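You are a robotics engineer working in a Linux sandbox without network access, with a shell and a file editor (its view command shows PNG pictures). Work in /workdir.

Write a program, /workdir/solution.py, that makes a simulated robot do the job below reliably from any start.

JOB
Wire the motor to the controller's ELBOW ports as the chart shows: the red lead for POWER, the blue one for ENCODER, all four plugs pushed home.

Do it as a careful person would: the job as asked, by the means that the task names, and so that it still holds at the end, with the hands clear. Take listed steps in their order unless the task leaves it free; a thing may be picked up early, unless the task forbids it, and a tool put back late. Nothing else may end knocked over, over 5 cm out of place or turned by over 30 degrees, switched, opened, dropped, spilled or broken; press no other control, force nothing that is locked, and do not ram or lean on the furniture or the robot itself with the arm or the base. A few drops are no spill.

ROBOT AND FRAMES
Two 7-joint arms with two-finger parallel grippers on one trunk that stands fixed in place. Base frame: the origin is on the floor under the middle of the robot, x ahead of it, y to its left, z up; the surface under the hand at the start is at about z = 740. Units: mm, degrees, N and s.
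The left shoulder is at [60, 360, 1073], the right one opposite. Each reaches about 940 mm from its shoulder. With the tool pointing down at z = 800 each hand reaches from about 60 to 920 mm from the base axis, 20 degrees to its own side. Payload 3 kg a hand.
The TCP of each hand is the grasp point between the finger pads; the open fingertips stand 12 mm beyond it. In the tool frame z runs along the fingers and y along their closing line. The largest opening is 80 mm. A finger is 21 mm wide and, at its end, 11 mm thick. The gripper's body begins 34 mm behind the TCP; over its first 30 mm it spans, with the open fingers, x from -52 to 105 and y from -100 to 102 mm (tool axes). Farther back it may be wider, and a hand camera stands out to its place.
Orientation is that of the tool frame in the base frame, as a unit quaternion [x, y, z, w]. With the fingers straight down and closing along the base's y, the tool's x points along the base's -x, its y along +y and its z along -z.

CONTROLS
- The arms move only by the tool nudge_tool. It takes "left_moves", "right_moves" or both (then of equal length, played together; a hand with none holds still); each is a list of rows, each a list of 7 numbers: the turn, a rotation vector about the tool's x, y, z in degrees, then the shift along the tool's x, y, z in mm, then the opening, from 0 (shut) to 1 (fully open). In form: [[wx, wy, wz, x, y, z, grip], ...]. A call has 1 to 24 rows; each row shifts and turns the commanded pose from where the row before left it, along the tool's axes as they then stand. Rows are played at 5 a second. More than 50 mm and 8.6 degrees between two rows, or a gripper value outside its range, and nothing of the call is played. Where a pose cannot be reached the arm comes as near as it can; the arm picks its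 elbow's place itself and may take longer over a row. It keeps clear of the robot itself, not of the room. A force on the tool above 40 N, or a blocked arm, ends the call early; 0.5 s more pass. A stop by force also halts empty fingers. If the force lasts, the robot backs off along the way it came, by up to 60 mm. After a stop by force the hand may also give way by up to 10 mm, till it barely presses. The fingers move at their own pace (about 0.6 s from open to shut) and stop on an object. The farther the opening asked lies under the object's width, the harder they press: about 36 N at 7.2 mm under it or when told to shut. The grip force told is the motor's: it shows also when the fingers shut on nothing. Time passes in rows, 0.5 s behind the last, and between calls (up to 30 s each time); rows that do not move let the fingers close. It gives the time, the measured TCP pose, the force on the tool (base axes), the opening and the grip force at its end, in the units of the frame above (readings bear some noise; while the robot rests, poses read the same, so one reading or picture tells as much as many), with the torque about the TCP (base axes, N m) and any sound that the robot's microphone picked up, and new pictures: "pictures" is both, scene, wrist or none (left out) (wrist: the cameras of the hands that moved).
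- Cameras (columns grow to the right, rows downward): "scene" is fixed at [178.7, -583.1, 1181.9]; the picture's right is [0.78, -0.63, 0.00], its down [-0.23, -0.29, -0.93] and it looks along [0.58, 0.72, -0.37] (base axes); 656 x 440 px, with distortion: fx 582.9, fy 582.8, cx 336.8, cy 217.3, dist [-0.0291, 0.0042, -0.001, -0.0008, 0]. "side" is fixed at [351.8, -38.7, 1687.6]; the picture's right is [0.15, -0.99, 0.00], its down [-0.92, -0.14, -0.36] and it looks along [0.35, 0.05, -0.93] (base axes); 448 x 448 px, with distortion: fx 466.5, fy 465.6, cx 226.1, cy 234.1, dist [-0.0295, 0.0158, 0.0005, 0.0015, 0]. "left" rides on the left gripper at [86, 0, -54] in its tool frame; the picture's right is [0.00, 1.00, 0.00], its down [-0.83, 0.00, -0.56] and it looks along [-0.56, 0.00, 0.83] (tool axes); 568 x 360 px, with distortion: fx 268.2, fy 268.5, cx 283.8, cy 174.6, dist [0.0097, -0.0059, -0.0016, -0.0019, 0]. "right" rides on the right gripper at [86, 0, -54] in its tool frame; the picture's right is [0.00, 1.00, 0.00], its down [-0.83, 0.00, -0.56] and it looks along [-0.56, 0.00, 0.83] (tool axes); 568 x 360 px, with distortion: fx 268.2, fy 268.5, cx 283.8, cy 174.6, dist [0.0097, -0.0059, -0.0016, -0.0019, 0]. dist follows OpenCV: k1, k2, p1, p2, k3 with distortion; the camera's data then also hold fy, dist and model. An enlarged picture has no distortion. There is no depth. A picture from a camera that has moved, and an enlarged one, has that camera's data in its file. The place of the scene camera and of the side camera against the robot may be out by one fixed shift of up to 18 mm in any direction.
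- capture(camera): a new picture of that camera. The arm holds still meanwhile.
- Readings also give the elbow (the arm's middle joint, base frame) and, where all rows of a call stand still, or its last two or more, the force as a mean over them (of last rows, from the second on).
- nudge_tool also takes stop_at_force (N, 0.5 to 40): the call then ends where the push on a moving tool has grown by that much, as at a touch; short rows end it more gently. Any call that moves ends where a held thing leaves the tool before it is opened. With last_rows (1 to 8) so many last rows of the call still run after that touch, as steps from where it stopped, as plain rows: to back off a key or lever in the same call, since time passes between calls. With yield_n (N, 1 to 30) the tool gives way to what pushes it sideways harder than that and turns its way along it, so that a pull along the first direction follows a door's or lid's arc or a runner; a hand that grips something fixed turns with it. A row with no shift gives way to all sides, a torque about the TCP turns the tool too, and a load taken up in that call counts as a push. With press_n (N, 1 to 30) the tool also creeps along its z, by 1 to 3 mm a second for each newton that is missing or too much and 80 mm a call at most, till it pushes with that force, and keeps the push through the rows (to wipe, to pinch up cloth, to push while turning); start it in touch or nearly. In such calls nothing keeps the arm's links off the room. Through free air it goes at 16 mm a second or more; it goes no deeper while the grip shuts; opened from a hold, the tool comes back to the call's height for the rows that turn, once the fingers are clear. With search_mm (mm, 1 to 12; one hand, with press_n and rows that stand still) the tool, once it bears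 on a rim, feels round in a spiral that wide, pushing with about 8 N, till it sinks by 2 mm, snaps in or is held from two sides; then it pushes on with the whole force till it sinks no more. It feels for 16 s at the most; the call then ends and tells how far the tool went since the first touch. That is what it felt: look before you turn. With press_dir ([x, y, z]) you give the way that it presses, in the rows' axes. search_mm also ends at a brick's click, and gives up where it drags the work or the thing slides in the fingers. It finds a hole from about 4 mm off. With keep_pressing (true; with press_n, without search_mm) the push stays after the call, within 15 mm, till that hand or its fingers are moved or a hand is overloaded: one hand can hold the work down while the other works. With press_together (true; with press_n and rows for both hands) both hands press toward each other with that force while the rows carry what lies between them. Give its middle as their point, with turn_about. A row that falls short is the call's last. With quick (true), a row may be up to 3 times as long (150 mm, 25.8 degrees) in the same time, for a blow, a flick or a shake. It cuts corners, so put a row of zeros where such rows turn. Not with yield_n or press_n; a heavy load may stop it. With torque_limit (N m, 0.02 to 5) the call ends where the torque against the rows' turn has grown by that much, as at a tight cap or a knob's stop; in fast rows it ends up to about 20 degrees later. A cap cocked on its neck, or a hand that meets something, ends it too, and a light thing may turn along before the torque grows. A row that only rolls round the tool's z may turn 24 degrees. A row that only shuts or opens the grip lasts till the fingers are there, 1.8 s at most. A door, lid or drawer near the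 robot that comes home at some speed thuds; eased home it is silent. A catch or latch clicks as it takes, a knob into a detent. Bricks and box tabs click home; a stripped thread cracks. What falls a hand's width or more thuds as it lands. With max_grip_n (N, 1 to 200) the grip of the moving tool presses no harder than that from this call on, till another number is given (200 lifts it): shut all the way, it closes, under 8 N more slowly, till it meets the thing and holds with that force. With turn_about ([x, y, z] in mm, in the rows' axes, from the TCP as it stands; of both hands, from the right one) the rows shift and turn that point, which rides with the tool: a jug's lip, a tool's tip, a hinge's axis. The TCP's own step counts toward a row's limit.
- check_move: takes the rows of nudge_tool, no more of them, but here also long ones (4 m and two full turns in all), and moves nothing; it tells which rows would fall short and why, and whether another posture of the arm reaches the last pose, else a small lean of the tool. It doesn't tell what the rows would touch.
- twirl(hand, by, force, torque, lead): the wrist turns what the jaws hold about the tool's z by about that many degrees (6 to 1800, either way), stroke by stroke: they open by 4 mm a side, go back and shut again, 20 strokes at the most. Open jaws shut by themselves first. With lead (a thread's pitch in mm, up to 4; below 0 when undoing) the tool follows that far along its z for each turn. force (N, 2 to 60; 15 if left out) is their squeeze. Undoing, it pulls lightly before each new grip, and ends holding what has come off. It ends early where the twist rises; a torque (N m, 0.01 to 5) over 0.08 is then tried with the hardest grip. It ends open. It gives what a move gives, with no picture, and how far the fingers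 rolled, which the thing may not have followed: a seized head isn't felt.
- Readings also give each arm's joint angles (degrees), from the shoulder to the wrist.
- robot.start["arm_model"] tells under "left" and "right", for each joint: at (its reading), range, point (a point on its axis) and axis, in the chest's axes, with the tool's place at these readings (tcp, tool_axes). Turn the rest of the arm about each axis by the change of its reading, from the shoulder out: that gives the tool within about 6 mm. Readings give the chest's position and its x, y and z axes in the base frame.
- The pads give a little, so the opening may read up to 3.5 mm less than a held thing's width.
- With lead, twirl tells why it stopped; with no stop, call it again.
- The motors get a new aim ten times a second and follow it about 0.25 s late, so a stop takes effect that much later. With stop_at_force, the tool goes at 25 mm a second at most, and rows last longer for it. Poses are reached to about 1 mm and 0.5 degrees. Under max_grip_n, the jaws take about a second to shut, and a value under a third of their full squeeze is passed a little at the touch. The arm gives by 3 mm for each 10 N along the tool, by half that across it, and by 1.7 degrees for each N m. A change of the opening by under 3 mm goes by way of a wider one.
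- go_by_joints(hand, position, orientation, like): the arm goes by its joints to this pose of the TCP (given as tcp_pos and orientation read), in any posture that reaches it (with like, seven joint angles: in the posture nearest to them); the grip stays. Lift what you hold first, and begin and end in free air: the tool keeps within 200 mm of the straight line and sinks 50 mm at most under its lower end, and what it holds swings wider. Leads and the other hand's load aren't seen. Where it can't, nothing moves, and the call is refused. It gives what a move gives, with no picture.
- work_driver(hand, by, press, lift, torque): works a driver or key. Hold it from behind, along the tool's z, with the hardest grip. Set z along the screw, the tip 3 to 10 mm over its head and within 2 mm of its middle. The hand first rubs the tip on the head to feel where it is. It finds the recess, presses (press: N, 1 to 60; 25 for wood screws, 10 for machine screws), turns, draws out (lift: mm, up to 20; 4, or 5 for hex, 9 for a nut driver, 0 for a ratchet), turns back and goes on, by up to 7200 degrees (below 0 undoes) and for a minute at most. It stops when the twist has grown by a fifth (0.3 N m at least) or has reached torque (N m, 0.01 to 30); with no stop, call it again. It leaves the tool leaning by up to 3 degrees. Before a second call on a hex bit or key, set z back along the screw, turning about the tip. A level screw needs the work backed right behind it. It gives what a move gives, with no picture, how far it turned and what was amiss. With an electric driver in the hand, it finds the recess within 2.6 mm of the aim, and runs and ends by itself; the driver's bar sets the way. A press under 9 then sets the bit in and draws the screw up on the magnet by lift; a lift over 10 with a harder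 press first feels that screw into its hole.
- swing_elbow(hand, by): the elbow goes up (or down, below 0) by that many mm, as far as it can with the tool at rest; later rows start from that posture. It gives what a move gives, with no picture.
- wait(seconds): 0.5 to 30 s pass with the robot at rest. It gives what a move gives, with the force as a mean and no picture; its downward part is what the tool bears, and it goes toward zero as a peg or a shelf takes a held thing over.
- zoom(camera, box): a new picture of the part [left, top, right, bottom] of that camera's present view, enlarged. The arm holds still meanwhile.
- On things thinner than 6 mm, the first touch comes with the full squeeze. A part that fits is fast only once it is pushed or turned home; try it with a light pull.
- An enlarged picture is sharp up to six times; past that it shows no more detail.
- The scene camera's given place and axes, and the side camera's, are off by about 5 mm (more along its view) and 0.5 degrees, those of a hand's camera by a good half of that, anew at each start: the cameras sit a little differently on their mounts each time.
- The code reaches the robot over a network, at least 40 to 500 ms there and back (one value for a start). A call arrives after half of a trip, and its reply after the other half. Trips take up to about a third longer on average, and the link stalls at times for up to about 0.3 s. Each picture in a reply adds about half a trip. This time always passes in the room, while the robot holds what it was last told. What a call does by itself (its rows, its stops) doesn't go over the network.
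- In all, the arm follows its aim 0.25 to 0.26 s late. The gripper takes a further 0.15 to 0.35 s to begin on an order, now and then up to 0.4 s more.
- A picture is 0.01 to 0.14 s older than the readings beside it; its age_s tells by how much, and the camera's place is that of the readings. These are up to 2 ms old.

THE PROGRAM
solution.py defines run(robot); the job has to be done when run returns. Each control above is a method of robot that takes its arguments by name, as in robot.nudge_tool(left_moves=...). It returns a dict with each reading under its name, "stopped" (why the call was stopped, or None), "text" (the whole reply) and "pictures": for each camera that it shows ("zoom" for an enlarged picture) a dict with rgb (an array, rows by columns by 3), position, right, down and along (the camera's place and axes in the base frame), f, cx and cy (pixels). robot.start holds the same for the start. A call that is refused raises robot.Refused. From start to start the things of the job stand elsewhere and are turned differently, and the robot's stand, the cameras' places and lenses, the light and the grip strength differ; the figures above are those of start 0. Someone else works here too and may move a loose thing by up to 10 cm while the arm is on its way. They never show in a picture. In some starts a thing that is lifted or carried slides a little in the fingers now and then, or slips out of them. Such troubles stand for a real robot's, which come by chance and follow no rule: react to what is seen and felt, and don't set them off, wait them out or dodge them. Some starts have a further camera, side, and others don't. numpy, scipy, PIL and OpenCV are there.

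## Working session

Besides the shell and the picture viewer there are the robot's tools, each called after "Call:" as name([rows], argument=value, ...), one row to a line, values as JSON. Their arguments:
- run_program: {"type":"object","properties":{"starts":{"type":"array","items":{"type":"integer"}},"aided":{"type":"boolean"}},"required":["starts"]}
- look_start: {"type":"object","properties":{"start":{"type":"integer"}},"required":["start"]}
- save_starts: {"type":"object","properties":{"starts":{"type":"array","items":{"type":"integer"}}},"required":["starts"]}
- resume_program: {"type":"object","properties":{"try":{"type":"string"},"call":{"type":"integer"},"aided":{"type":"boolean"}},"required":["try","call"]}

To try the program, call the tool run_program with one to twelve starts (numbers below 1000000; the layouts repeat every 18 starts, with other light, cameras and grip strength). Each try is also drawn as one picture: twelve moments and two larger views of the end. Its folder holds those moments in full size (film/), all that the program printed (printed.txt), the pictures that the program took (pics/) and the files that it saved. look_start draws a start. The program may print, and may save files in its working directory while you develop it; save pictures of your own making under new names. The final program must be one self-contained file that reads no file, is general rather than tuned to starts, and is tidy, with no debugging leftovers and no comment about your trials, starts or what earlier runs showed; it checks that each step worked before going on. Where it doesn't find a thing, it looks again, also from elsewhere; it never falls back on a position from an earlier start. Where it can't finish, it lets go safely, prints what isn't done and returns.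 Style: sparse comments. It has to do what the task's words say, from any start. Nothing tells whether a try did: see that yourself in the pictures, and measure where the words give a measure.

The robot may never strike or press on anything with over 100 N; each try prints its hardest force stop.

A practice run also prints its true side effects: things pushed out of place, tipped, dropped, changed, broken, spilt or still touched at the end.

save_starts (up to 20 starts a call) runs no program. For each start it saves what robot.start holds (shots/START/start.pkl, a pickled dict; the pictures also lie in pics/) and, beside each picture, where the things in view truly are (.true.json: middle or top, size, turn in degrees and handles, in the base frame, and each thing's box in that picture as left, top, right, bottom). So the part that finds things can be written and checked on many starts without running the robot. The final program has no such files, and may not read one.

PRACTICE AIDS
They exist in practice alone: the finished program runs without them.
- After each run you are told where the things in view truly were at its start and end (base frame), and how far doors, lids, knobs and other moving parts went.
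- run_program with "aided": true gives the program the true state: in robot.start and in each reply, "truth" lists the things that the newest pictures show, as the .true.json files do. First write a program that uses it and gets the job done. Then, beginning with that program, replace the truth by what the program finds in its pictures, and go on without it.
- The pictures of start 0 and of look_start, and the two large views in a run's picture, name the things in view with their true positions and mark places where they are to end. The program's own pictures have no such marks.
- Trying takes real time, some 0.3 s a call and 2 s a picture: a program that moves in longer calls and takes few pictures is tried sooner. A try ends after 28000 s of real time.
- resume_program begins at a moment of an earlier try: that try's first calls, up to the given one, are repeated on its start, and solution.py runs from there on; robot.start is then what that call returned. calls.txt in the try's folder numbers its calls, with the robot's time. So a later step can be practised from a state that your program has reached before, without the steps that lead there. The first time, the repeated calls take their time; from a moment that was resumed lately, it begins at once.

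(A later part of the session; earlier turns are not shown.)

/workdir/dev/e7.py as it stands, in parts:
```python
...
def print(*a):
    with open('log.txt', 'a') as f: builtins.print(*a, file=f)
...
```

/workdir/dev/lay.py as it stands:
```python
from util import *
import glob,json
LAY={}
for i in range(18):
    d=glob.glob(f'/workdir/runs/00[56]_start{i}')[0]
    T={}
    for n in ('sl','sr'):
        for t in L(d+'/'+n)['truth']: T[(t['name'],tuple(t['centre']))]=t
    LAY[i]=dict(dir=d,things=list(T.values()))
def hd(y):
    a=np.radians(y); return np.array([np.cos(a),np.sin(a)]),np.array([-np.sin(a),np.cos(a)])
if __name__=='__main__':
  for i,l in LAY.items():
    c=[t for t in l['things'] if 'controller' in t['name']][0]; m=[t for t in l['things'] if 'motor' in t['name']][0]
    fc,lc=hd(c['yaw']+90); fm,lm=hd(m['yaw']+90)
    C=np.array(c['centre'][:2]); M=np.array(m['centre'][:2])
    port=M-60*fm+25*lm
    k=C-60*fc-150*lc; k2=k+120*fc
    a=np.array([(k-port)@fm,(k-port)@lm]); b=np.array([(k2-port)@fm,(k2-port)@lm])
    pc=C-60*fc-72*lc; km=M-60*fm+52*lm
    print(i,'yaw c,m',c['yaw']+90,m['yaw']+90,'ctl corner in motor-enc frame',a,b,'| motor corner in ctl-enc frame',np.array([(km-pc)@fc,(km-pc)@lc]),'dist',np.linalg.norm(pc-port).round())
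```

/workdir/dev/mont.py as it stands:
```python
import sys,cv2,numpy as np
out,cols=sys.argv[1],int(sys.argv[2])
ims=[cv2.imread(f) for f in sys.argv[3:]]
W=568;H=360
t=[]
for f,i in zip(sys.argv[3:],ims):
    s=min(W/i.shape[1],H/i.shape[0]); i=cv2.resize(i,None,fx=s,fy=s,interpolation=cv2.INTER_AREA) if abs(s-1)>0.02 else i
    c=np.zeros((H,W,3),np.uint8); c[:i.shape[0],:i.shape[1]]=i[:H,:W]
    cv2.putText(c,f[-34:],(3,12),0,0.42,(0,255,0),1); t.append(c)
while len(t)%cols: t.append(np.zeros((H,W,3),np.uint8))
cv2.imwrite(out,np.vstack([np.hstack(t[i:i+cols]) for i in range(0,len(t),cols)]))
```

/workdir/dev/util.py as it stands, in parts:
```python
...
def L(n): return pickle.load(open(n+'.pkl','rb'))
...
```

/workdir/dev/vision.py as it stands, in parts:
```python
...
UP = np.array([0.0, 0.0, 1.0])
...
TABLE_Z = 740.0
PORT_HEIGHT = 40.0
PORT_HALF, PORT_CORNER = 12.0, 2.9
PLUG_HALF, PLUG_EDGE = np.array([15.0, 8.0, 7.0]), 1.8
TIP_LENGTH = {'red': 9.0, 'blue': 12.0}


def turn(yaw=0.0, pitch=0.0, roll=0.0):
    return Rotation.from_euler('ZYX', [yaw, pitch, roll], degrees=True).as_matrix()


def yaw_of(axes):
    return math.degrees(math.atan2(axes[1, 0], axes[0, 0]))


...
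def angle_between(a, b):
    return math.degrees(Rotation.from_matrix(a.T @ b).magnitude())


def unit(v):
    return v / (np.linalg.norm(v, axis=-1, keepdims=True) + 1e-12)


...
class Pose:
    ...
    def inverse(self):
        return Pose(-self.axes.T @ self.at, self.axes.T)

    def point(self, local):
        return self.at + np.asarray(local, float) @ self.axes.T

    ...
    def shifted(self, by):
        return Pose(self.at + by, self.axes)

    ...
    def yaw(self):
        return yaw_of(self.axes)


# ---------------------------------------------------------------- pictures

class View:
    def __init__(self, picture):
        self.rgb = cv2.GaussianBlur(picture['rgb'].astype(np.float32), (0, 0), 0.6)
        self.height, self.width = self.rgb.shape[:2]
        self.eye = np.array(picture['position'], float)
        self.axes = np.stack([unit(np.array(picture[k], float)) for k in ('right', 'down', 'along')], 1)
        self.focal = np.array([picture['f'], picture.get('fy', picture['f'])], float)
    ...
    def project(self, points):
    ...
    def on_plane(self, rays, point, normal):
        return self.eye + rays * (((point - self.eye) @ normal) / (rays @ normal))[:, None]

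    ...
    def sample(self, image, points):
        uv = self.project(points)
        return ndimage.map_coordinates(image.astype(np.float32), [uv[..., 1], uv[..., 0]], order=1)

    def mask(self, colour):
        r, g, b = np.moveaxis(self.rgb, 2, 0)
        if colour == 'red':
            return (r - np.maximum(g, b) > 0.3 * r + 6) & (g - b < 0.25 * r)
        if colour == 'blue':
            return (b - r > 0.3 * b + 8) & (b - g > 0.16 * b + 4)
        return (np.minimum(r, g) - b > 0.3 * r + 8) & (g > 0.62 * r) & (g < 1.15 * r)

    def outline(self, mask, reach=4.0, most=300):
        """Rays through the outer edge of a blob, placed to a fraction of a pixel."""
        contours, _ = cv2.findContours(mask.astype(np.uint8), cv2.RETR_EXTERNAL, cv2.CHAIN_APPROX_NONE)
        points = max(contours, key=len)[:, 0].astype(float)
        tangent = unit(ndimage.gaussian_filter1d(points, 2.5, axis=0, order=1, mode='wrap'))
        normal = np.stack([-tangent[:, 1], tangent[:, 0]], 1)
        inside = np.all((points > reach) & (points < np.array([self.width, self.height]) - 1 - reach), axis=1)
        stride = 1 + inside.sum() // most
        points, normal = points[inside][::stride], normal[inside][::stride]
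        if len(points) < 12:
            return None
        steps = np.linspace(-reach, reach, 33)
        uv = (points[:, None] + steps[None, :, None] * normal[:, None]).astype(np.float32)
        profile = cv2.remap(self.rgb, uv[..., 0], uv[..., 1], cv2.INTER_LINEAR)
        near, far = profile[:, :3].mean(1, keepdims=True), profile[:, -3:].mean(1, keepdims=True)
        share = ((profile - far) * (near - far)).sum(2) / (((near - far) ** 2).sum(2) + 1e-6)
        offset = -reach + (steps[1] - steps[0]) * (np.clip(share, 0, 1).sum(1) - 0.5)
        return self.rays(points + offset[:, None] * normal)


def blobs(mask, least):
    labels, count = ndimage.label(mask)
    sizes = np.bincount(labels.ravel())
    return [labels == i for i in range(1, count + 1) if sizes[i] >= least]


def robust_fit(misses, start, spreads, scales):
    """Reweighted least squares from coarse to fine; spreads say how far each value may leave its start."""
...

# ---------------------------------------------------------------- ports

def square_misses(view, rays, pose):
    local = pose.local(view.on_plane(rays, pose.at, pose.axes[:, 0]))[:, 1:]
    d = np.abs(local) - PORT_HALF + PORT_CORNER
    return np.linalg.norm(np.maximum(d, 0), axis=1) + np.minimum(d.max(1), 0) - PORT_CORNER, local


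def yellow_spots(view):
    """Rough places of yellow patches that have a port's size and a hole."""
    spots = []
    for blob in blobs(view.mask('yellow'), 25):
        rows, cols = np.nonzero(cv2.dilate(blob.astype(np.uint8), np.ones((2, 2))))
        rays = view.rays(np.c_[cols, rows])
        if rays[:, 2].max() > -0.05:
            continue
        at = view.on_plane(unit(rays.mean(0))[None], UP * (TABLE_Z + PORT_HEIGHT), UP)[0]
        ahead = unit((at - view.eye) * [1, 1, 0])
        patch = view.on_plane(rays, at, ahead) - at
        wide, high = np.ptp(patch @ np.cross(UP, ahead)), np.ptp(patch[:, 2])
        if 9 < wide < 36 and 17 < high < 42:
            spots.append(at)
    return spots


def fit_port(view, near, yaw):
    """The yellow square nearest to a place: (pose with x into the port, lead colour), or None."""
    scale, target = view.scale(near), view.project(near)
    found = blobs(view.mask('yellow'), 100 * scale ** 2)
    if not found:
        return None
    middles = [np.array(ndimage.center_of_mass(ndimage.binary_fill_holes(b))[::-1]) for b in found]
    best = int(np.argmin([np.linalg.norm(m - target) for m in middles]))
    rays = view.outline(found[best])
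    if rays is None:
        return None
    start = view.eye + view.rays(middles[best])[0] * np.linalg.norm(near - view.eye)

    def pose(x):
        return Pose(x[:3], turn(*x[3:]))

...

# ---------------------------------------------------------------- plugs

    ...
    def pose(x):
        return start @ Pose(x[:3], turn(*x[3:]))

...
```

```bash
cd /workdir && cat > dev/tv2.py <<'EOF'
from lay import *
import importlib, vision as V
for i in range(18):
    l=LAY[i]
    c=[t for t in l['things'] if 'controller' in t['name']][0]; m=[t for t in l['things'] if 'motor' in t['name']][0]
    fc,lc=hd(c['yaw']+90); fm,lm=hd(m['yaw']+90)
    C=np.array(c['centre'][:2]); M=np.array(m['centre'][:2])
    ports=[np.r_[p,780] for p in (C-60*fc+72*lc,C-60*fc-72*lc,M-60*fm+25*lm,M-60*fm-25*lm)]
    out=[]
    for n in ('sl','sr'):
        v=V.View(L(l['dir']+'/'+n))
        sp=V.yellow_spots(v)
        s=''
        for p in ports:
            d=min([np.linalg.norm(p-q) for q in sp]+[999])
            s+=' %3d'%d if d<30 else '   -'
        out.append(s+' n=%d'%len(sp))
    p=ports[1]+np.r_[lc*9,0]; v=V.View(L(l['dir']+'/sl'))
    print(i,*out,[int(v.sample(v.rgb[...,k],p[None])[0]) for k in range(3)], (M+15*fm).round(), int(np.linalg.norm(M+15*fm-[60,-360])))
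EOF
./py dev/tv2.py
```

```text
0    1   3   0   0 n=4    6   6   6   6 n=6 [51, 47, 27] [ 839. -199.] 794
1    -   -   7   6 n=2    -   -   8   8 n=2 [160, 139, 53] [ 860. -111.] 837
2    2   4   -   - n=3    7   5   3   2 n=4 [38, 43, 42] [ 829. -275.] 773
3    4   -   6   5 n=3   13   6   7   5 n=6 [126, 111, 47] [ 893. -107.] 870
4    -   -  11  13 n=2    -   -   6   5 n=2 [92, 84, 45] [867. -37.] 869
5    2   4   3   2 n=4    8   8   5   5 n=6 [88, 80, 38] [ 861. -169.] 823
6    6   5   5   5 n=5    5   5   2   2 n=6 [54, 52, 35] [ 837. -111.] 815
7    5   5   -   4 n=3    -   4   5   6 n=3 [149, 133, 59] [ 908. -203.] 862
8    7   8   7   7 n=5    0   3   2   1 n=5 [49, 48, 42] [ 863. -176.] 823
9    -   -  15  15 n=2    -   9   9   9 n=3 [147, 121, 41] [ 866. -185.] 824
10    7   7  19  21 n=4    -   9   7   7 n=4 [151, 132, 53] [ 887. -237.] 836
11    6   8   6   3 n=4    3   4   3   2 n=6 [40, 42, 45] [ 829. -188.] 787
12    -   1   6   6 n=3    7   2   0   1 n=6 [149, 131, 57] [ 876. -111.] 853
13    1   2   2   2 n=5    4   -   2   2 n=4 [120, 109, 48] [ 888. -184.] 846
14    3   6   8   9 n=4    5   1   3   3 n=5 [81, 73, 36] [ 885. -187.] 842
15    4   6   7   8 n=5   18  15  11  11 n=6 [46, 46, 39] [ 846. -146.] 814
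16    -   9  10   9 n=4    5   5   5   4 n=5 [85, 76, 35] [ 870. -193.] 827
17    4   6   5   7 n=4    3   1   0   2 n=5 [99, 94, 45] [ 839. -136.] 810
```

```bash
cd /workdir && cat > dev/tv3.py <<'EOF'
from lay import *
import vision as V
ims=[]
for i in (1,4,9,3):
    v=V.View(L(LAY[i]['dir']+'/sl'))
    l=LAY[i]
    c=[t for t in l['things'] if 'controller' in t['name']][0]
    u,w=v.project(np.array(c['centre'])-[60,0,0]).astype(int)
    u=np.clip(u,140,428)
    a=v.rgb[w-45:w+55,u-140:u+140,::-1].astype('u1'); m=v.mask('yellow')[w-45:w+55,u-140:u+140]
    b=a.copy(); b[m]=(255,0,255)
    ims.append(cv2.resize(np.hstack([a,b]),None,fx=2,fy=2,interpolation=0))
cv2.imwrite('/workdir/v/m.png',np.vstack(ims))
EOF
./py dev/tv3.py
```

```text
(no output)
```

View /workdir/v/m.png

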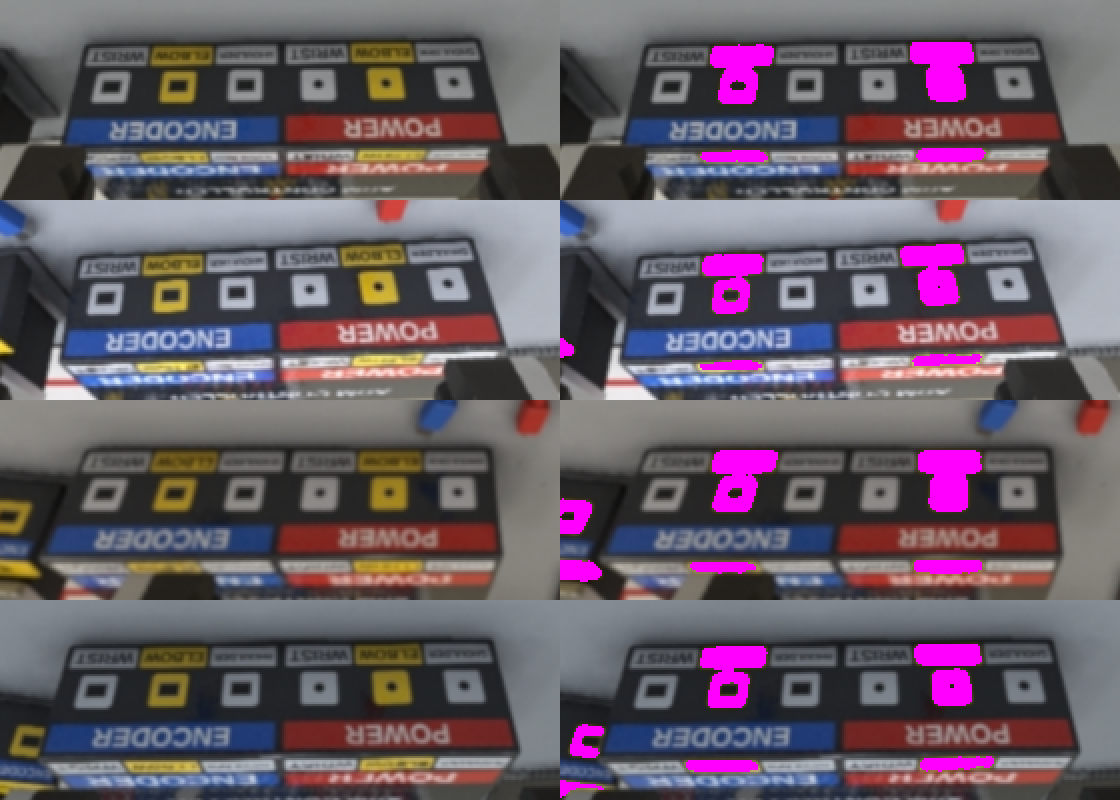

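```bash
cd /workdir && mkdir -p src && cp dev/vision.py src/a_vision.py && python3 - <<'EOF'
import re
s=open('src/a_vision.py').read()
a=s.index('# ---------------------------------------------------------------- ports')
b=s.index('# ---------------------------------------------------------------- plugs')
new='''# ---------------------------------------------------------------- ports

def square_misses(view, rays, pose):
    local = pose.local(view.on_plane(rays, pose.at, pose.axes[:, 0]))[:, 1:]
    d = np.abs(local) - PORT_HALF + PORT_CORNER
    return np.linalg.norm(np.maximum(d, 0), axis=1) + np.minimum(d.max(1), 0) - PORT_CORNER, local


def yellow_spots(view):
    """Rough places of the yellow patches that have a port's size."""
    level = view.rgb[..., :2].sum(2) * view.mask('yellow')
    spots = []
    for blob in blobs(level > 0.68 * ndimage.maximum_filter(level, 7), 20):
        rays = view.rays(np.argwhere(blob)[:, ::-1])
        if rays[:, 2].max() > -0.1:
            continue
        at = view.on_plane(unit(rays.mean(0))[None], UP * PORT_Z, UP)[0]
        ahead = unit((at - view.eye) * [1, 1, 0])
        patch = view.on_plane(rays, at, ahead) - at
        if 7 < np.ptp(patch @ np.cross(UP, ahead)) < 34 and 14 < np.ptp(patch[:, 2]) < 40:
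            spots.append(at)
    return spots


def fit_port(view, near, yaw, yaw_spread=30.0):
    """The pose, x inward, of the yellow square nearest to a place, or None. A plug may hide part of it."""
    scale, target = view.scale(near), view.project(near)
    leads = cv2.dilate((view.mask('red') | view.mask('blue')).astype(np.uint8), np.ones((9, 9))) > 0
    patches = [(np.argwhere(blob)[:, ::-1], blob) for blob in blobs(view.mask('yellow'), 70 * scale ** 2)]
    patches = [((pixels.min(0) + pixels.max(0)) / 2, blob) for pixels, blob in patches]
    for middle, blob in sorted(patches, key=lambda patch: np.linalg.norm(patch[0] - target))[:3]:
        rays = view.outline(blob, skip=leads)
        if rays is None:
            continue
        start = view.eye + view.rays(middle)[0] * np.linalg.norm(near - view.eye)
        x = robust_fit(lambda x: square_misses(view, rays, Pose(x[:3], turn(*x[3:])))[0], [*start, yaw, 0, 0],
                       [30, 30, 30, yaw_spread, 0.15, 0.15], (3.0, 0.6, 0.6 / scale + 0.05))
        misses, local = square_misses(view, rays, Pose(x[:3], turn(*x[3:])))
        good = np.abs(misses) < 0.15 + 0.7 / scale
        sectors = np.unique(np.arctan2(local[good, 0], local[good, 1]) // (math.pi / 12))
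        if good.mean() > 0.6 and len(sectors) >= 14 and abs(x[2] - PORT_Z) < 14:
            return Pose(x[:3], turn(x[3]))
    return None


def label_colour(view, port):
    """The colour of the label over a port: red says POWER, blue says ENCODER."""
    patch = port.point([[0, y, z] for y in range(-12, 13, 2) for z in range(14, 33, 2)])
    shares = {colour: view.sample(view.mask(colour), patch).mean() for colour in TIP_LENGTH}
    colour = max(shares, key=shares.get)
    return colour if shares[colour] > 0.1 else None


'''
s=s[:a]+new+s[b:]
s=s.replace("PORT_HEIGHT = 40.0\n","PORT_Z = TABLE_Z + 40.0\n")
s=s.replace("def outline(self, mask, reach=4.0, most=300):","def outline(self, mask, skip=None, reach=4.0, most=300):")
s=s.replace("""        stride = 1 + inside.sum() // most
""","""        if skip is not None:
            inside &= ~skip[points[:, 1].astype(int), points[:, 0].astype(int)]
        stride = 1 + inside.sum() // most
""")
open('src/a_vision.py','w').write(s)
EOF
cat > dev/tv2.py <<'EOF'
from lay import *
import sys; sys.path.insert(0,'/workdir/src')
import a_vision as V
for i in range(18):
    l=LAY[i]
    c=[t for t in l['things'] if 'controller' in t['name']][0]; m=[t for t in l['things'] if 'motor' in t['name']][0]
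    fc,lc=hd(c['yaw']+90); fm,lm=hd(m['yaw']+90)
    C=np.array(c['centre'][:2]); M=np.array(m['centre'][:2])
    ports=[np.r_[p,780] for p in (C-60*fc+72*lc,C-60*fc-72*lc,M-60*fm+25*lm,M-60*fm-25*lm)]
    out=[]
    for n in ('sl','sr'):
        v=V.View(L(l['dir']+'/'+n))
        sp=V.yellow_spots(v)
        s=''
        for p in ports:
            d=min([np.linalg.norm(p-q) for q in sp]+[999])
            s+=' %3d'%d if d<30 else '   -'
        out.append(s+' n=%d'%len(sp))
    print(i,*out)
EOF
./py dev/tv2.py; cat runs/010_start1/calls.txt | head -5; python3 -c "
import pickle
s=pickle.load(open('/workdir/shots/3/start.pkl','rb')); print(s.keys()); print({k:(v if k!='rgb' else v.shape) for k,v in s['pictures']['left'].items()}); print([ (j['range']) for j in s['arm_model']['left']['joints']] if 'joints' in s['arm_model']['left'] else s['arm_model']['left'])"
```

```text
0    2   4   1   1 n=4    5   6   6   6 n=6
1    5   2   8   7 n=4   17  11  10   9 n=6
2    4   5   -   - n=3    4   4   1   1 n=4
3    2   3   5   3 n=4   14   8  10   8 n=6
4    6   8   9  11 n=5    -   6   4   4 n=5
5    0   4   0   1 n=4   11  10   7   6 n=6
6    8   7   7   7 n=6    3   5   1   1 n=6
7    4   3   -   3 n=3    6   6   8   8 n=5
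8    5   8   6   6 n=6    3   4   4   3 n=5
9    9   9  13  13 n=4   10   8   8   7 n=5
10    7   8  21  22 n=6   15   8   5   5 n=6
11    5   8   6   5 n=4    2   5   3   3 n=6
12    4   2   7   8 n=4    4   1   1   2 n=6
13    1   1   1   2 n=5    2   2   0   1 n=5
14    2   6   7   8 n=4    4   0   3   2 n=5
15    5   7   8  11 n=6   20  17  11  12 n=7
16    8   8   8   8 n=5    3   4   3   3 n=5
17    2   5   4   6 n=4    5   2   1   1 n=5
1 1.8 s nudge_tool
2 4.4 s nudge_tool
3 6.2 s nudge_tool
4 7.0 s nudge_tool
5 7.8 s nudge_tool
dict_keys(['stopped', 'text', 'time', 'left_tcp_pos', 'left_orientation', 'left_ft_force', 'left_wrist_torque', 'left_gripper_width', 'left_gripper_force', 'left_joint angles', 'left_elbow', 'right_tcp_pos', 'right_orientation', 'right_ft_force', 'right_wrist_torque', 'right_gripper_width', 'right_gripper_force', 'right_joint angles', 'right_elbow', 'chest position', 'chest axes', 'pictures', 'arm_model'])
{'position': array([ 442.6,  181. , 1112.1]), 'right': array([ 0.001,  1.   , -0.   ]), 'down': array([ 8.272e-01, -7.000e-04,  5.620e-01]), 'along': array([ 5.620e-01, -6.000e-04, -8.272e-01]), 'f': 268.2, 'cx': 283.8, 'cy': 174.6, 'fy': 268.5, 'dist': array([ 0.0097, -0.0059, -0.0016, -0.0019,  0.    ]), 'model': 'radial', 'age_s': 0.045, 'rgb': (360, 568, 3)}
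{'at': [15.7, -6.93, 5.06, 128.56, 0.71, 58.35, 20.34], 'range': [[-164.0, 164.0], [-99.0, 99.0], [-164.0, 164.0], [6.0, 174.0], [-164.0, 164.0], [-33.0, 179.0], [-209.0, 119.0]], 'point': [[60.0, 360.0, 0.0], [60.0, 360.0, 0.0], [23.3, 370.3, 313.7], [99.9, 341.2, 323.6], [446.6, 211.6, 192.3], [446.6, 211.6, 192.3], [529.1, 181.0, 85.3]], 'axis': [[0.0, 0.0, -1.0], [0.2705, 0.9627, 0.0], [0.1161, -0.0326, -0.9927], [0.3537, 0.9353, 0.0106], [-0.7982, 0.2959, 0.5248], [0.3476, 0.9376, 0.0], [0.0001, -0.0001, 1.0]], 'slides': [False, False, False, False, False, False, False], 'tcp': [529.1, 181.0, -14.7], 'tool_axes': [[-1.0, 0.0, 0.0001], [0.0, 1.0, 0.0001], [-0.0001, 0.0001, -1.0]]}
```

```bash
cd /workdir && cat > dev/tv4.py <<'EOF'
from lay import *
import sys; sys.path.insert(0,'/workdir/src')
import a_vision as V
ims=[]
X,Y=np.meshgrid(np.arange(900,470,-1.6),np.arange(380,-400,-1.6),indexing='ij')
P=np.stack([X,Y,X*0+745],-1)
for i in map(int,sys.argv[1:]):
    l=LAY[i]; o=[]
    for n in ('sl','sr'):
        v=V.View(L(l['dir']+'/'+n))
        o.append(np.stack([v.sample(v.rgb[...,k],P) for k in (2,1,0)],-1))
    im=np.where((Y>-20)[...,None],o[0],o[1]).astype('u1').copy()
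    cv2.putText(im,str(i),(3,14),0,0.5,(0,255,0)); ims.append(im)
cv2.imwrite('/workdir/v/m.png',np.vstack([np.hstack(ims[k:k+3]) for k in range(0,len(ims),3)]))
EOF
./py dev/tv4.py 0 2 4 10 11 12 17 13 16
```

```text
(no output)
```

View /workdir/v/m.png

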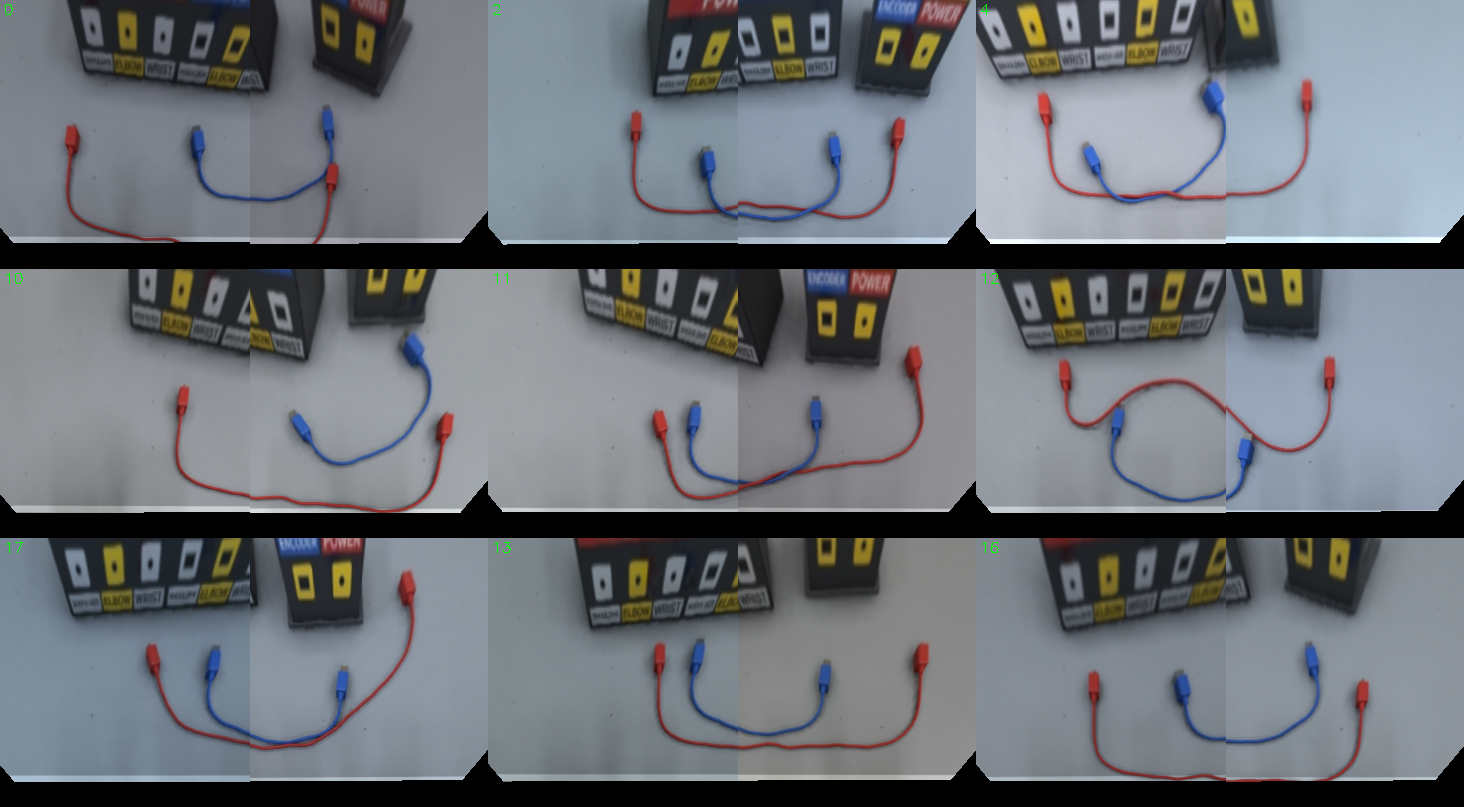

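```bash
cd /workdir && cat > src/b_hand.py <<'EOF'


# ---------------------------------------------------------------- hands

class Setback(Exception):
    """A step did not work out; the job goes on from a fresh look."""


def attitude(yaw, tilt):
    """Fingers down and closing across the heading, leaning so that they point ahead by tilt."""
    return turn(yaw, -tilt) @ np.diag([-1.0, 1.0, -1.0])


def between(a, b, step, turn_step=7.0):
    spin = Rotation.from_matrix(a.axes.T @ b.axes).as_rotvec()
    count = max(1, math.ceil(np.linalg.norm(b.at - a.at) / step), math.ceil(angle_between(a.axes, b.axes) / turn_step))
    return [Pose(a.at + (b.at - a.at) * share, a.axes @ Rotation.from_rotvec(spin * share).as_matrix())
            for share in np.arange(1, count + 1) / count]


class Hand:
    def __init__(self, robot, name):
        self.robot, self.name = robot, name
        self.side = 1.0 if name == 'left' else -1.0
        self.reading = robot.start
        self.aim = self.pose
        self.opening = min(self.width, FULL_OPENING)
        self.lens = View(robot.start['pictures'][name])
        self.mount = self.pose.inverse() @ Pose(self.lens.eye, self.lens.axes)

    @property
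    def pose(self):
        return Pose(np.array(self.reading[self.name + '_tcp_pos'], float),
                    Rotation.from_quat(self.reading[self.name + '_orientation']).as_matrix())

    @property
    def force(self):
        return np.array(self.reading[self.name + '_ft_force'], float)

    @property
    def width(self):
        return float(self.reading[self.name + '_gripper_width'])

    def rows(self, poses):
        steps = [a.inverse() @ b for a, b in zip([self.aim] + poses, poses)]
        rows = [[*Rotation.from_matrix(s.axes).as_rotvec(degrees=True), *s.at, self.opening / FULL_OPENING] for s in steps]
        return [[float(value) for value in row] for row in rows]

    def play(self, poses, **options):
        """Runs through the poses; False if the robot stopped short."""
        for first in range(0, len(poses), 24):
            part = poses[first:first + 24]
            self.reading = self.robot.nudge_tool(**{self.name + '_moves': self.rows(part)}, pictures='none', **options)
            self.aim = self.pose if self.reading['stopped'] else part[-1]
            note('   ', self.reading['time'], self.name, part[-1].at, self.pose.at - part[-1].at, self.force, self.width, self.reading['stopped'] or '', *[t for t in self.reading['text'].split('\n') if 'sound' in t.lower()])  # DEV
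            if self.reading['stopped']:
                return False
        return True

    def move(self, *targets, step=30.0, **options):
        poses = [self.aim]
        for target in targets:
            poses += between(poses[-1], target, step)
        if not self.play(poses[1:], **options):
            raise Setback(f'the {self.name} hand was stopped: {self.reading["stopped"]}')
        if np.linalg.norm(self.pose.at - self.aim.at) > 15:
            raise Setback(f'the {self.name} hand fell short of its aim')

    def settle(self, target, within=0.45):
        """Works off what friction in the arm leaves between aim and pose."""
        for _ in range(6):
            miss = target.at - self.pose.at
            spin = Rotation.from_matrix(target.axes @ self.pose.axes.T).as_rotvec()
            if np.linalg.norm(miss) < within and np.linalg.norm(spin) < math.radians(0.7):
                return
            if np.linalg.norm(self.aim.at + miss - target.at) > 8:
                raise Setback(f'the {self.name} hand cannot get to its aim')
            self.move(Pose(self.aim.at + 0.8 * miss, Rotation.from_rotvec(0.5 * spin).as_matrix() @ self.aim.axes))

    def set_opening(self, opening):
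        self.opening = opening
        self.play([self.aim])

    def rest(self):
        self.play([self.aim] * 3)
        return self.force

    def look(self):
        return View(self.robot.capture(camera=self.name)['pictures'][self.name])

    def zoom(self, point, field):
        """An enlarged view, field mm high, round a point."""
        lens, camera = self.lens, self.pose @ self.mount
        lens.eye, lens.axes = camera.at, camera.axes
        size = np.array([lens.width, lens.height], float)
        box = size * np.clip(field * lens.scale(point) / lens.height, 0.17, 1.0)
        corner = np.clip(lens.project(point) - box / 2, 0, size - box)
        reply = self.robot.zoom(camera=self.name, box=[int(v) for v in (*corner, *(corner + box))])
        keep(reply['pictures']['zoom'], self.reading)  # DEV
        return View(reply['pictures']['zoom'])
EOF
cat > src/c_scene.py <<'EOF'


# ---------------------------------------------------------------- devices and room for the hand

@dataclass(eq=False)
class Device:
    """Its frame lies on its face midway between the two ELBOW ports, x inward."""
    name: str
    power_left_by: float
    blocks: list
    pose: Pose = None

    def port(self, colour):
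        return self.pose @ offset(y=self.power_left_by / (2 if colour == 'red' else -2))

    def boxes(self, pose=None):
        return [((pose or self.pose) @ offset(*np.add(low, high) / 2), np.subtract(high, low) / 2) for low, high in self.blocks]


def new_devices():
    controller = Device('controller', 144.0, [((0, -150, -40), (120, 150, 47))])
    motor = Device('motor', -50.0, [((-3, -60, -40), (120, 60, -31)), ((0, -52, -40), (32, 52, 34)),
                                    ((28, -44, -40), (120, 44, 52)), ((54, -21, 52), (96, 21, 72))])
    return controller, motor


def gaps(points, boxes):
    """Each point's distance from the nearest box."""
    nearest = np.full(np.shape(points)[:-1], 999.0)
    for pose, half in boxes:
        d = np.abs(pose.local(points)) - half
        nearest = np.minimum(nearest, np.linalg.norm(np.maximum(d, 0), axis=-1) + np.minimum(d.max(-1), 0))
    return nearest


def hand_balls(opening):
    """The hand as balls (x, y, z, radius) in the tool frame."""
    balls = [(-1, y, -67, 46) for y in np.linspace(-55, 55, 7)]
    balls += [(x, y, -49, 15) for x in (-14, 14) for y in (-87, 87)]
    balls += [(60, 0, -60, 18), (90, 0, -66, 24)]
    balls += [(0, side * (opening / 2 + y), z, 11) for side in (-1, 1) for y, z in ((2, 2), (7, -10), (13, -20))]
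    return np.array(balls, float)


def clearance(poses, opening, boxes, held=None):
    """The least gap between the boxes and a hand at these poses, with the plug that it holds."""
    balls = hand_balls(opening)
    if held is not None:
        balls = np.vstack([balls, [[*held.point([x, 0, 0]), radius] for x, radius in ((-10, 10), (7, 10), (21, 6))]])
    return float((gaps(np.array([pose.point(balls[:, :3]) for pose in poses]), boxes) - balls[:, 3]).min())


def pair_up(device, eye, power, encoder):
    """The device's pose from two ports seen from one place, or None if they are not its ports."""
    if abs(np.linalg.norm(power - encoder) - abs(device.power_left_by)) > 12:
        return None
    height = (power[2] + encoder[2]) / 2
    power, encoder = (eye + (port - eye) * (height - eye[2]) / (port[2] - eye[2]) for port in (power, encoder))
    left = (power - encoder) / device.power_left_by
    pose = Pose(level((power + encoder) / 2, PORT_Z), turn(math.degrees(math.atan2(-left[0], left[1]))))
    return pose if pose.local(eye)[0] < 0 and abs(np.linalg.norm(left) - 1) < 0.08 else None
EOF
python3 - <<'EOF'
s=open('/workdir/src/a_vision.py').read()
s=s.replace("""        return yaw_of(self.axes)

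""","""        return yaw_of(self.axes)


def offset(x=0.0, y=0.0, z=0.0, yaw=0.0):
    return Pose(np.array([x, y, z], float), turn(yaw))


def level(point, z):
    return np.array([point[0], point[1], z], float)

""",1)
s=s.replace("TIP_LENGTH = {'red': 9.0, 'blue': 12.0}\n","TIP_LENGTH = {'red': 9.0, 'blue': 12.0}\nFULL_OPENING = 80.0\n")
s=s.replace("offset = -reach +","edge = -reach +").replace("points + offset[:, None] * normal","points + edge[:, None] * normal")
open('/workdir/src/a_vision.py','w').write(s)
EOF
cat > src/z_dev.py <<'EOF'


import pickle  # DEV
np.set_printoptions(precision=1, suppress=True, linewidth=200)  # DEV
KEPT = [0]  # DEV
def note(*a):  # DEV
    with open('log.txt', 'a') as f: print(*a, file=f)  # DEV
def keep(pic, reading):  # DEV
    KEPT[0] += 1  # DEV
    d = dict(pic); d['state'] = {k: v for k, v in reading.items() if k not in ('pictures', 'arm_model')}  # DEV
    pickle.dump(d, open(f'z{KEPT[0]:03d}.pkl', 'wb')); cv2.imwrite(f'z{KEPT[0]:03d}.jpg', pic['rgb'][:, :, ::-1])  # DEV
    note('    picture', KEPT[0])  # DEV
def tell(*a):  # DEV
    note(*a)  # DEV
    with open('brief.txt', 'a') as f: print(*a, file=f)  # DEV
EOF
cat > dev/p1.py <<'EOF'


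def run(robot):
    hands = [Hand(robot, 'left'), Hand(robot, 'right')]
    devices = new_devices()
    for hand in hands:
        hand.opening = 80
        hand.move(Pose(np.array([530, 160 * hand.side, 930.]), attitude(0, 20)))
    spots = sorted(((np.linalg.norm(s - v.eye), h, s) for h in hands for v in [h.look()] for s in yellow_spots(v)), key=lambda t: t[0])
    seen = {(h, c): [] for h in hands for c in TIP_LENGTH}
    for _, hand, spot in spots:
        if gaps(spot, [b for d in devices if d.pose for b in d.boxes()]) < 35: continue
        view = hand.zoom(spot, 70)
        port = fit_port(view, spot, 0)
        colour = port and label_colour(view, port)
        tell(hand.name, spot, port and port.at, port and round(port.yaw, 1), colour)
        if colour:
            seen[hand, colour].append(port.at)
            for d in devices:
                for a in seen[hand, 'red']:
                    for b in seen[hand, 'blue']:
                        d.pose = d.pose or pair_up(d, view.eye, a, b)
        if all(d.pose for d in devices): break
    for d in devices: tell(d.name, d.pose.point([60, 0, 0]), round(d.pose.yaw, 1))
    left, hand = hands
    left.move(Pose(np.array([450, 400, 1000.]), attitude(0, 0)))
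    motor = devices[1]
    for tilt in (0, 15, 30):
        grip = Pose(motor.pose.point([75 - 12 * math.sin(math.radians(tilt)) * 0.5, 0, 70]), attitude(motor.pose.yaw, tilt))
        r = robot.check_move(right_moves=hand.rows([grip.shifted(50 * UP), grip]))
        tell(tilt, {k: v for k, v in r.items() if k != 'pictures'})
    hand.move(grip.shifted(50 * UP)); hand.zoom(grip.at, 120)
    hand.move(grip.shifted(15 * UP), step=10); hand.move(grip, step=5, stop_at_force=8); hand.settle(grip, 1)
    hand.zoom(grip.at, 120)
    hand.set_opening(0); tell('gripped', hand.width, hand.rest())
    out = []
    for i in range(14):
        hand.move(hand.aim.shifted(UP)); out.append(f'{hand.pose.at[2] - grip.at[2]:.1f}:{hand.force[2]:.0f}')
        if hand.force[2] < -28 or hand.pose.at[2] - grip.at[2] > 3: break
    tell('lift', *out)
    start = hand.aim; out = []
    for i in range(1, 11):
        m = motor.pose @ offset(60, -3 * i, 0, 2 * i) @ offset(-60)
        hand.move(m @ motor.pose.inverse() @ start, step=3); out.append(f'{hand.force}{hand.reading["right_wrist_torque"][2]}')
    tell('drag', *out)
    tell('want', m.point([60, 0, 0]), m.yaw)
    hand.zoom(grip.at, 120)
    hand.move(Pose(level(hand.aim.at, grip.at[2]), hand.aim.axes), step=2)
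    hand.set_opening(80); hand.move(hand.aim.shifted(60 * UP))
    print(open('brief.txt').read())
EOF
cat src/a_vision.py src/b_hand.py src/c_scene.py src/z_dev.py dev/p1.py > solution.py
```

```text
(no output)
```

Call:
run_program(starts=[3,7])

```text
start 3: the program ran to its end; ended at 52 s after 48 calls; force stops 0; side effects: none; picture: runs/011_start3/film.png
truly, at the start (base frame, mm): red lead middle [564.0, -2.0, 743.0]; red plug middle [660.0, 215.0, 747.0], turned -86.0 degrees; red plug middle [690.0, -204.0, 747.0], turned -86.0 degrees; blue lead middle [620.0, -50.0, 743.0]; blue plug middle [657.0, 74.0, 747.0], turned -71.0 degrees; blue plug middle [726.0, -124.0, 747.0], turned -71.0 degrees; black arm controller middle [805.0, 143.0, 783.0], turned -89.0 degrees
truly, at the end (base frame, mm): red lead middle [564.0, -2.0, 743.0]; red plug middle [660.0, 215.0, 747.0], turned -86.0 degrees; red plug middle [690.0, -204.0, 747.0], turned -86.0 degrees; blue lead middle [620.0, -50.0, 743.0]; blue plug middle [657.0, 74.0, 747.0], turned -71.0 degrees; blue plug middle [726.0, -124.0, 747.0], turned -71.0 degrees; elbow motor middle [874.0, -131.0, 796.0], turned -93.0 degrees; black arm controller middle [805.0, 143.0, 783.0], turned -89.0 degrees; wiring chart middle [1085.0, 96.0, 873.0], turned -89.0 degrees; sticky notes middle [1090.0, -410.0, 745.0], turned -78.0 degrees
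left [745.5 216.1 780. ] [742.7 216.1 782.2] 1.2 red
left [748.7  67.8 780. ] [745.2  69.1 782.4] 0.6 blue
right [700.   34.3 780. ] [744.5  66.1 777.9] 1.0 None
right [ 806.3 -107.6  780. ] [ 813.6 -106.   776.8] -18.9 red
right [821.6 -62.4 780. ] [830.5 -59.2 776.7] -19.1 blue
controller [803.9 143.8 780. ] 1.1
motor [ 878.6 -102.6  780. ] -19.5
0 {'stopped': None, 'text': 'right hand would fall short: row 1, 2 (row 1: the arm is stretched; short by 54.0 mm and 4.0 degrees; no clear posture reaches the last pose from here)', 'right hand would fall short': 'row 1, 2 (row 1: the arm is stretched; short by 54.0 mm and 4.0 degrees; no clear posture reaches the last pose from here)'}
15 {'stopped': None, 'text': 'right hand would fall short: row 1, 2 (row 1: the arm is stretched; short by 20.0 mm and 1.0 degrees; no clear posture reaches the last pose from here)', 'right hand would fall short': 'row 1, 2 (row 1: the arm is stretched; short by 20.0 mm and 1.0 degrees; no clear posture reaches the last pose from here)'}
30 {'stopped': None, 'text': 'every row is in reach', 'every row is in reach': ''}
gripped 41.8 [ 0.6  0.9 -0.2]
lift -0.5:0 -0.5:-1 -0.5:-4 -0.5:-5 -0.5:-6 -0.5:-9 -0.5:-13 -0.2:-17 -0.2:-17 -0.2:-18 -0.1:-20 0.0:-21 0.0:-24 0.7:-25
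drag [  0.    2.  -27.8]-0.12 [  1.    3.  -27.4]-0.14 [  0.9   1.7 -27.9]-0.16 [  0.5   3.  -26. ]-0.16 [ -0.6   2.5 -26.4]-0.15 [  1.    1.2 -25.5]-0.16 [  1.4   2.9 -25.5]-0.19 [  1.    3.7 -24.1]-0.24 [ -0.2   3.4 -24.3]-0.18 [  0.3   2.5 -25.6]-0.11
want [ 868.6 -130.9  780. ] 0.49562556173834055

start 7: the program crashed; ended at 38 s after 41 calls; force stops 1, the hardest at 40 N; side effects: wr motor is still touched; picture: runs/011_start7/film.png
truly, at the start (base frame, mm): red lead middle [530.0, -20.0, 741.0]; red plug middle [636.0, 193.0, 747.0], turned -88.0 degrees; red plug middle [648.0, -227.0, 747.0], turned -88.0 degrees; blue lead middle [631.0, -82.0, 743.0]; blue plug middle [700.0, 28.0, 747.0], turned -86.0 degrees; blue plug middle [713.0, -182.0, 747.0], turned -86.0 degrees
truly, at the end (base frame, mm): red lead middle [530.0, -20.0, 741.0]; red plug middle [636.0, 193.0, 747.0], turned -88.0 degrees; red plug middle [648.0, -227.0, 747.0], turned -88.0 degrees; blue lead middle [631.0, -82.0, 743.0]; blue plug middle [700.0, 28.0, 747.0], turned -86.0 degrees; blue plug middle [713.0, -182.0, 747.0], turned -86.0 degrees; elbow motor middle [894.0, -204.0, 796.0], turned -107.0 degrees; wiring chart middle [1084.0, -82.0, 873.0], turned -89.0 degrees; black arm controller middle [810.0, 41.0, 783.0], turned -92.0 degrees; sticky notes middle [1090.0, -510.0, 745.0], turned -78.0 degrees
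Traceback (most recent call last):
  File "solution.py", line 513, in run
    hand.move(m @ motor.pose.inverse() @ start, step=3); out.append(f'{hand.force}{hand.reading["right_wrist_torque"][2]}')
    ~~~~~~~~~^^^^^^^^^^^^^^^^^^^^^^^^^^^^^^^^^^^^^^^^^^
  File "solution.py", line 358, in move
    raise Setback(f'the {self.name} hand was stopped: {self.reading["stopped"]}')
<run_path>.Setback: the right hand was stopped: stopped in row 1 (right hand): the force on the tool passed its limit at 40 N (the readings are from after the stop); the commanded pose is now the measured one
```

```bash
cd /workdir && tail -22 runs/011_start7/log.txt | cut -c1-200; python3 dev/mont.py v/m.png 3 runs/011_start3/z00[678].jpg runs/011_start7/z00[5-9].jpg
```

```text
    20.8 right [ 899.1 -204.1  848.8] [0.1 3.3 1.8] [ 2.4  7.6 -0.1] 41.6 
gripped 41.6 [ 2.4  7.6 -0.1]
    21.7 right [ 899.1 -204.1  849.8] [0.1 3.3 0.8] [2.4 6.2 0.7] 41.6 
    22.5 right [ 899.1 -204.1  850.8] [ 0.1  3.3 -0.2] [ 0.9  6.7 -0.5] 41.6 
    23.4 right [ 899.1 -204.1  851.8] [ 0.1  3.3 -1.2] [ 0.8  5.6 -1.2] 41.6 
    24.3 right [ 899.1 -204.1  852.8] [ 0.1  3.3 -2.2] [ 2.6  6.5 -2. ] 41.6 
    25.1 right [ 899.1 -204.1  853.8] [ 0.1  3.3 -3.2] [ 0.1  4.5 -4.7] 41.6 
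    26.0 right [ 899.1 -204.1  854.8] [ 0.1  3.3 -4.2] [ 0.4  5.6 -4.9] 41.6 
    26.8 right [ 899.1 -204.1  855.8] [ 0.1  3.3 -5.2] [ 1.9  5.5 -8. ] 41.6 
    27.7 right [ 899.1 -204.1  856.8] [ 0.1  3.3 -6.2] [ 2.5  5.  -8.1] 41.6 
    28.6 right [ 899.1 -204.1  857.8] [ 0.1  3.3 -7.2] [ 2.7  5.7 -8.8] 41.6 
    29.4 right [ 899.1 -204.1  858.8] [ 0.1  3.3 -8.2] [  3.8   6.2 -11.3] 41.6 
    30.4 right [ 899.1 -204.1  859.8] [ 0.1  3.3 -9.2] [  4.7   5.8 -11.5] 41.6 
    31.3 right [ 899.1 -204.1  860.8] [-0.6  1.9 -8.4] [ 5.1  4.1 -6.2] 41.6 
    32.2 right [ 899.1 -204.1  861.8] [-0.7  1.9 -9.1] [  5.4   4.4 -13.5] 41.6 
    33.0 right [ 899.1 -204.1  862.8] [-1.1  1.7 -8.6] [  3.6   4.9 -11.9] 41.6 
lift 0.6:1 0.6:-0 0.6:-1 0.6:-2 0.6:-5 0.6:-5 0.6:-8 0.6:-8 0.6:-9 0.6:-11 0.6:-12 2.4:-6 2.7:-14 4.2:-12
    33.9 right [ 898.5 -206.6  862.8] [-0.6  3.8 -7.3] [  3.6   7.8 -10.6] 41.9 
    34.8 right [ 897.8 -209.   862.8] [-0.1  4.9 -5.5] [ 3.6  6.6 -8.1] 41.2 
    35.6 right [ 897.1 -211.5  862.8] [ 0.5  6.1 -4.3] [ 5.4  8.5 -6.9] 41.2 
    36.5 right [ 896.4 -214.   862.8] [ 0.8  6.6 -2.7] [ 7.  10.4 -6. ] 41.6 
    37.9 right [ 895.7 -216.5  862.8] [0.  0.5 4.9] [-1.3 -1.7  1.8] 0.2 stopped in row 1 (right hand): the force on the tool passed its limit at 40 N (the readings are from after the stop); the comma
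```

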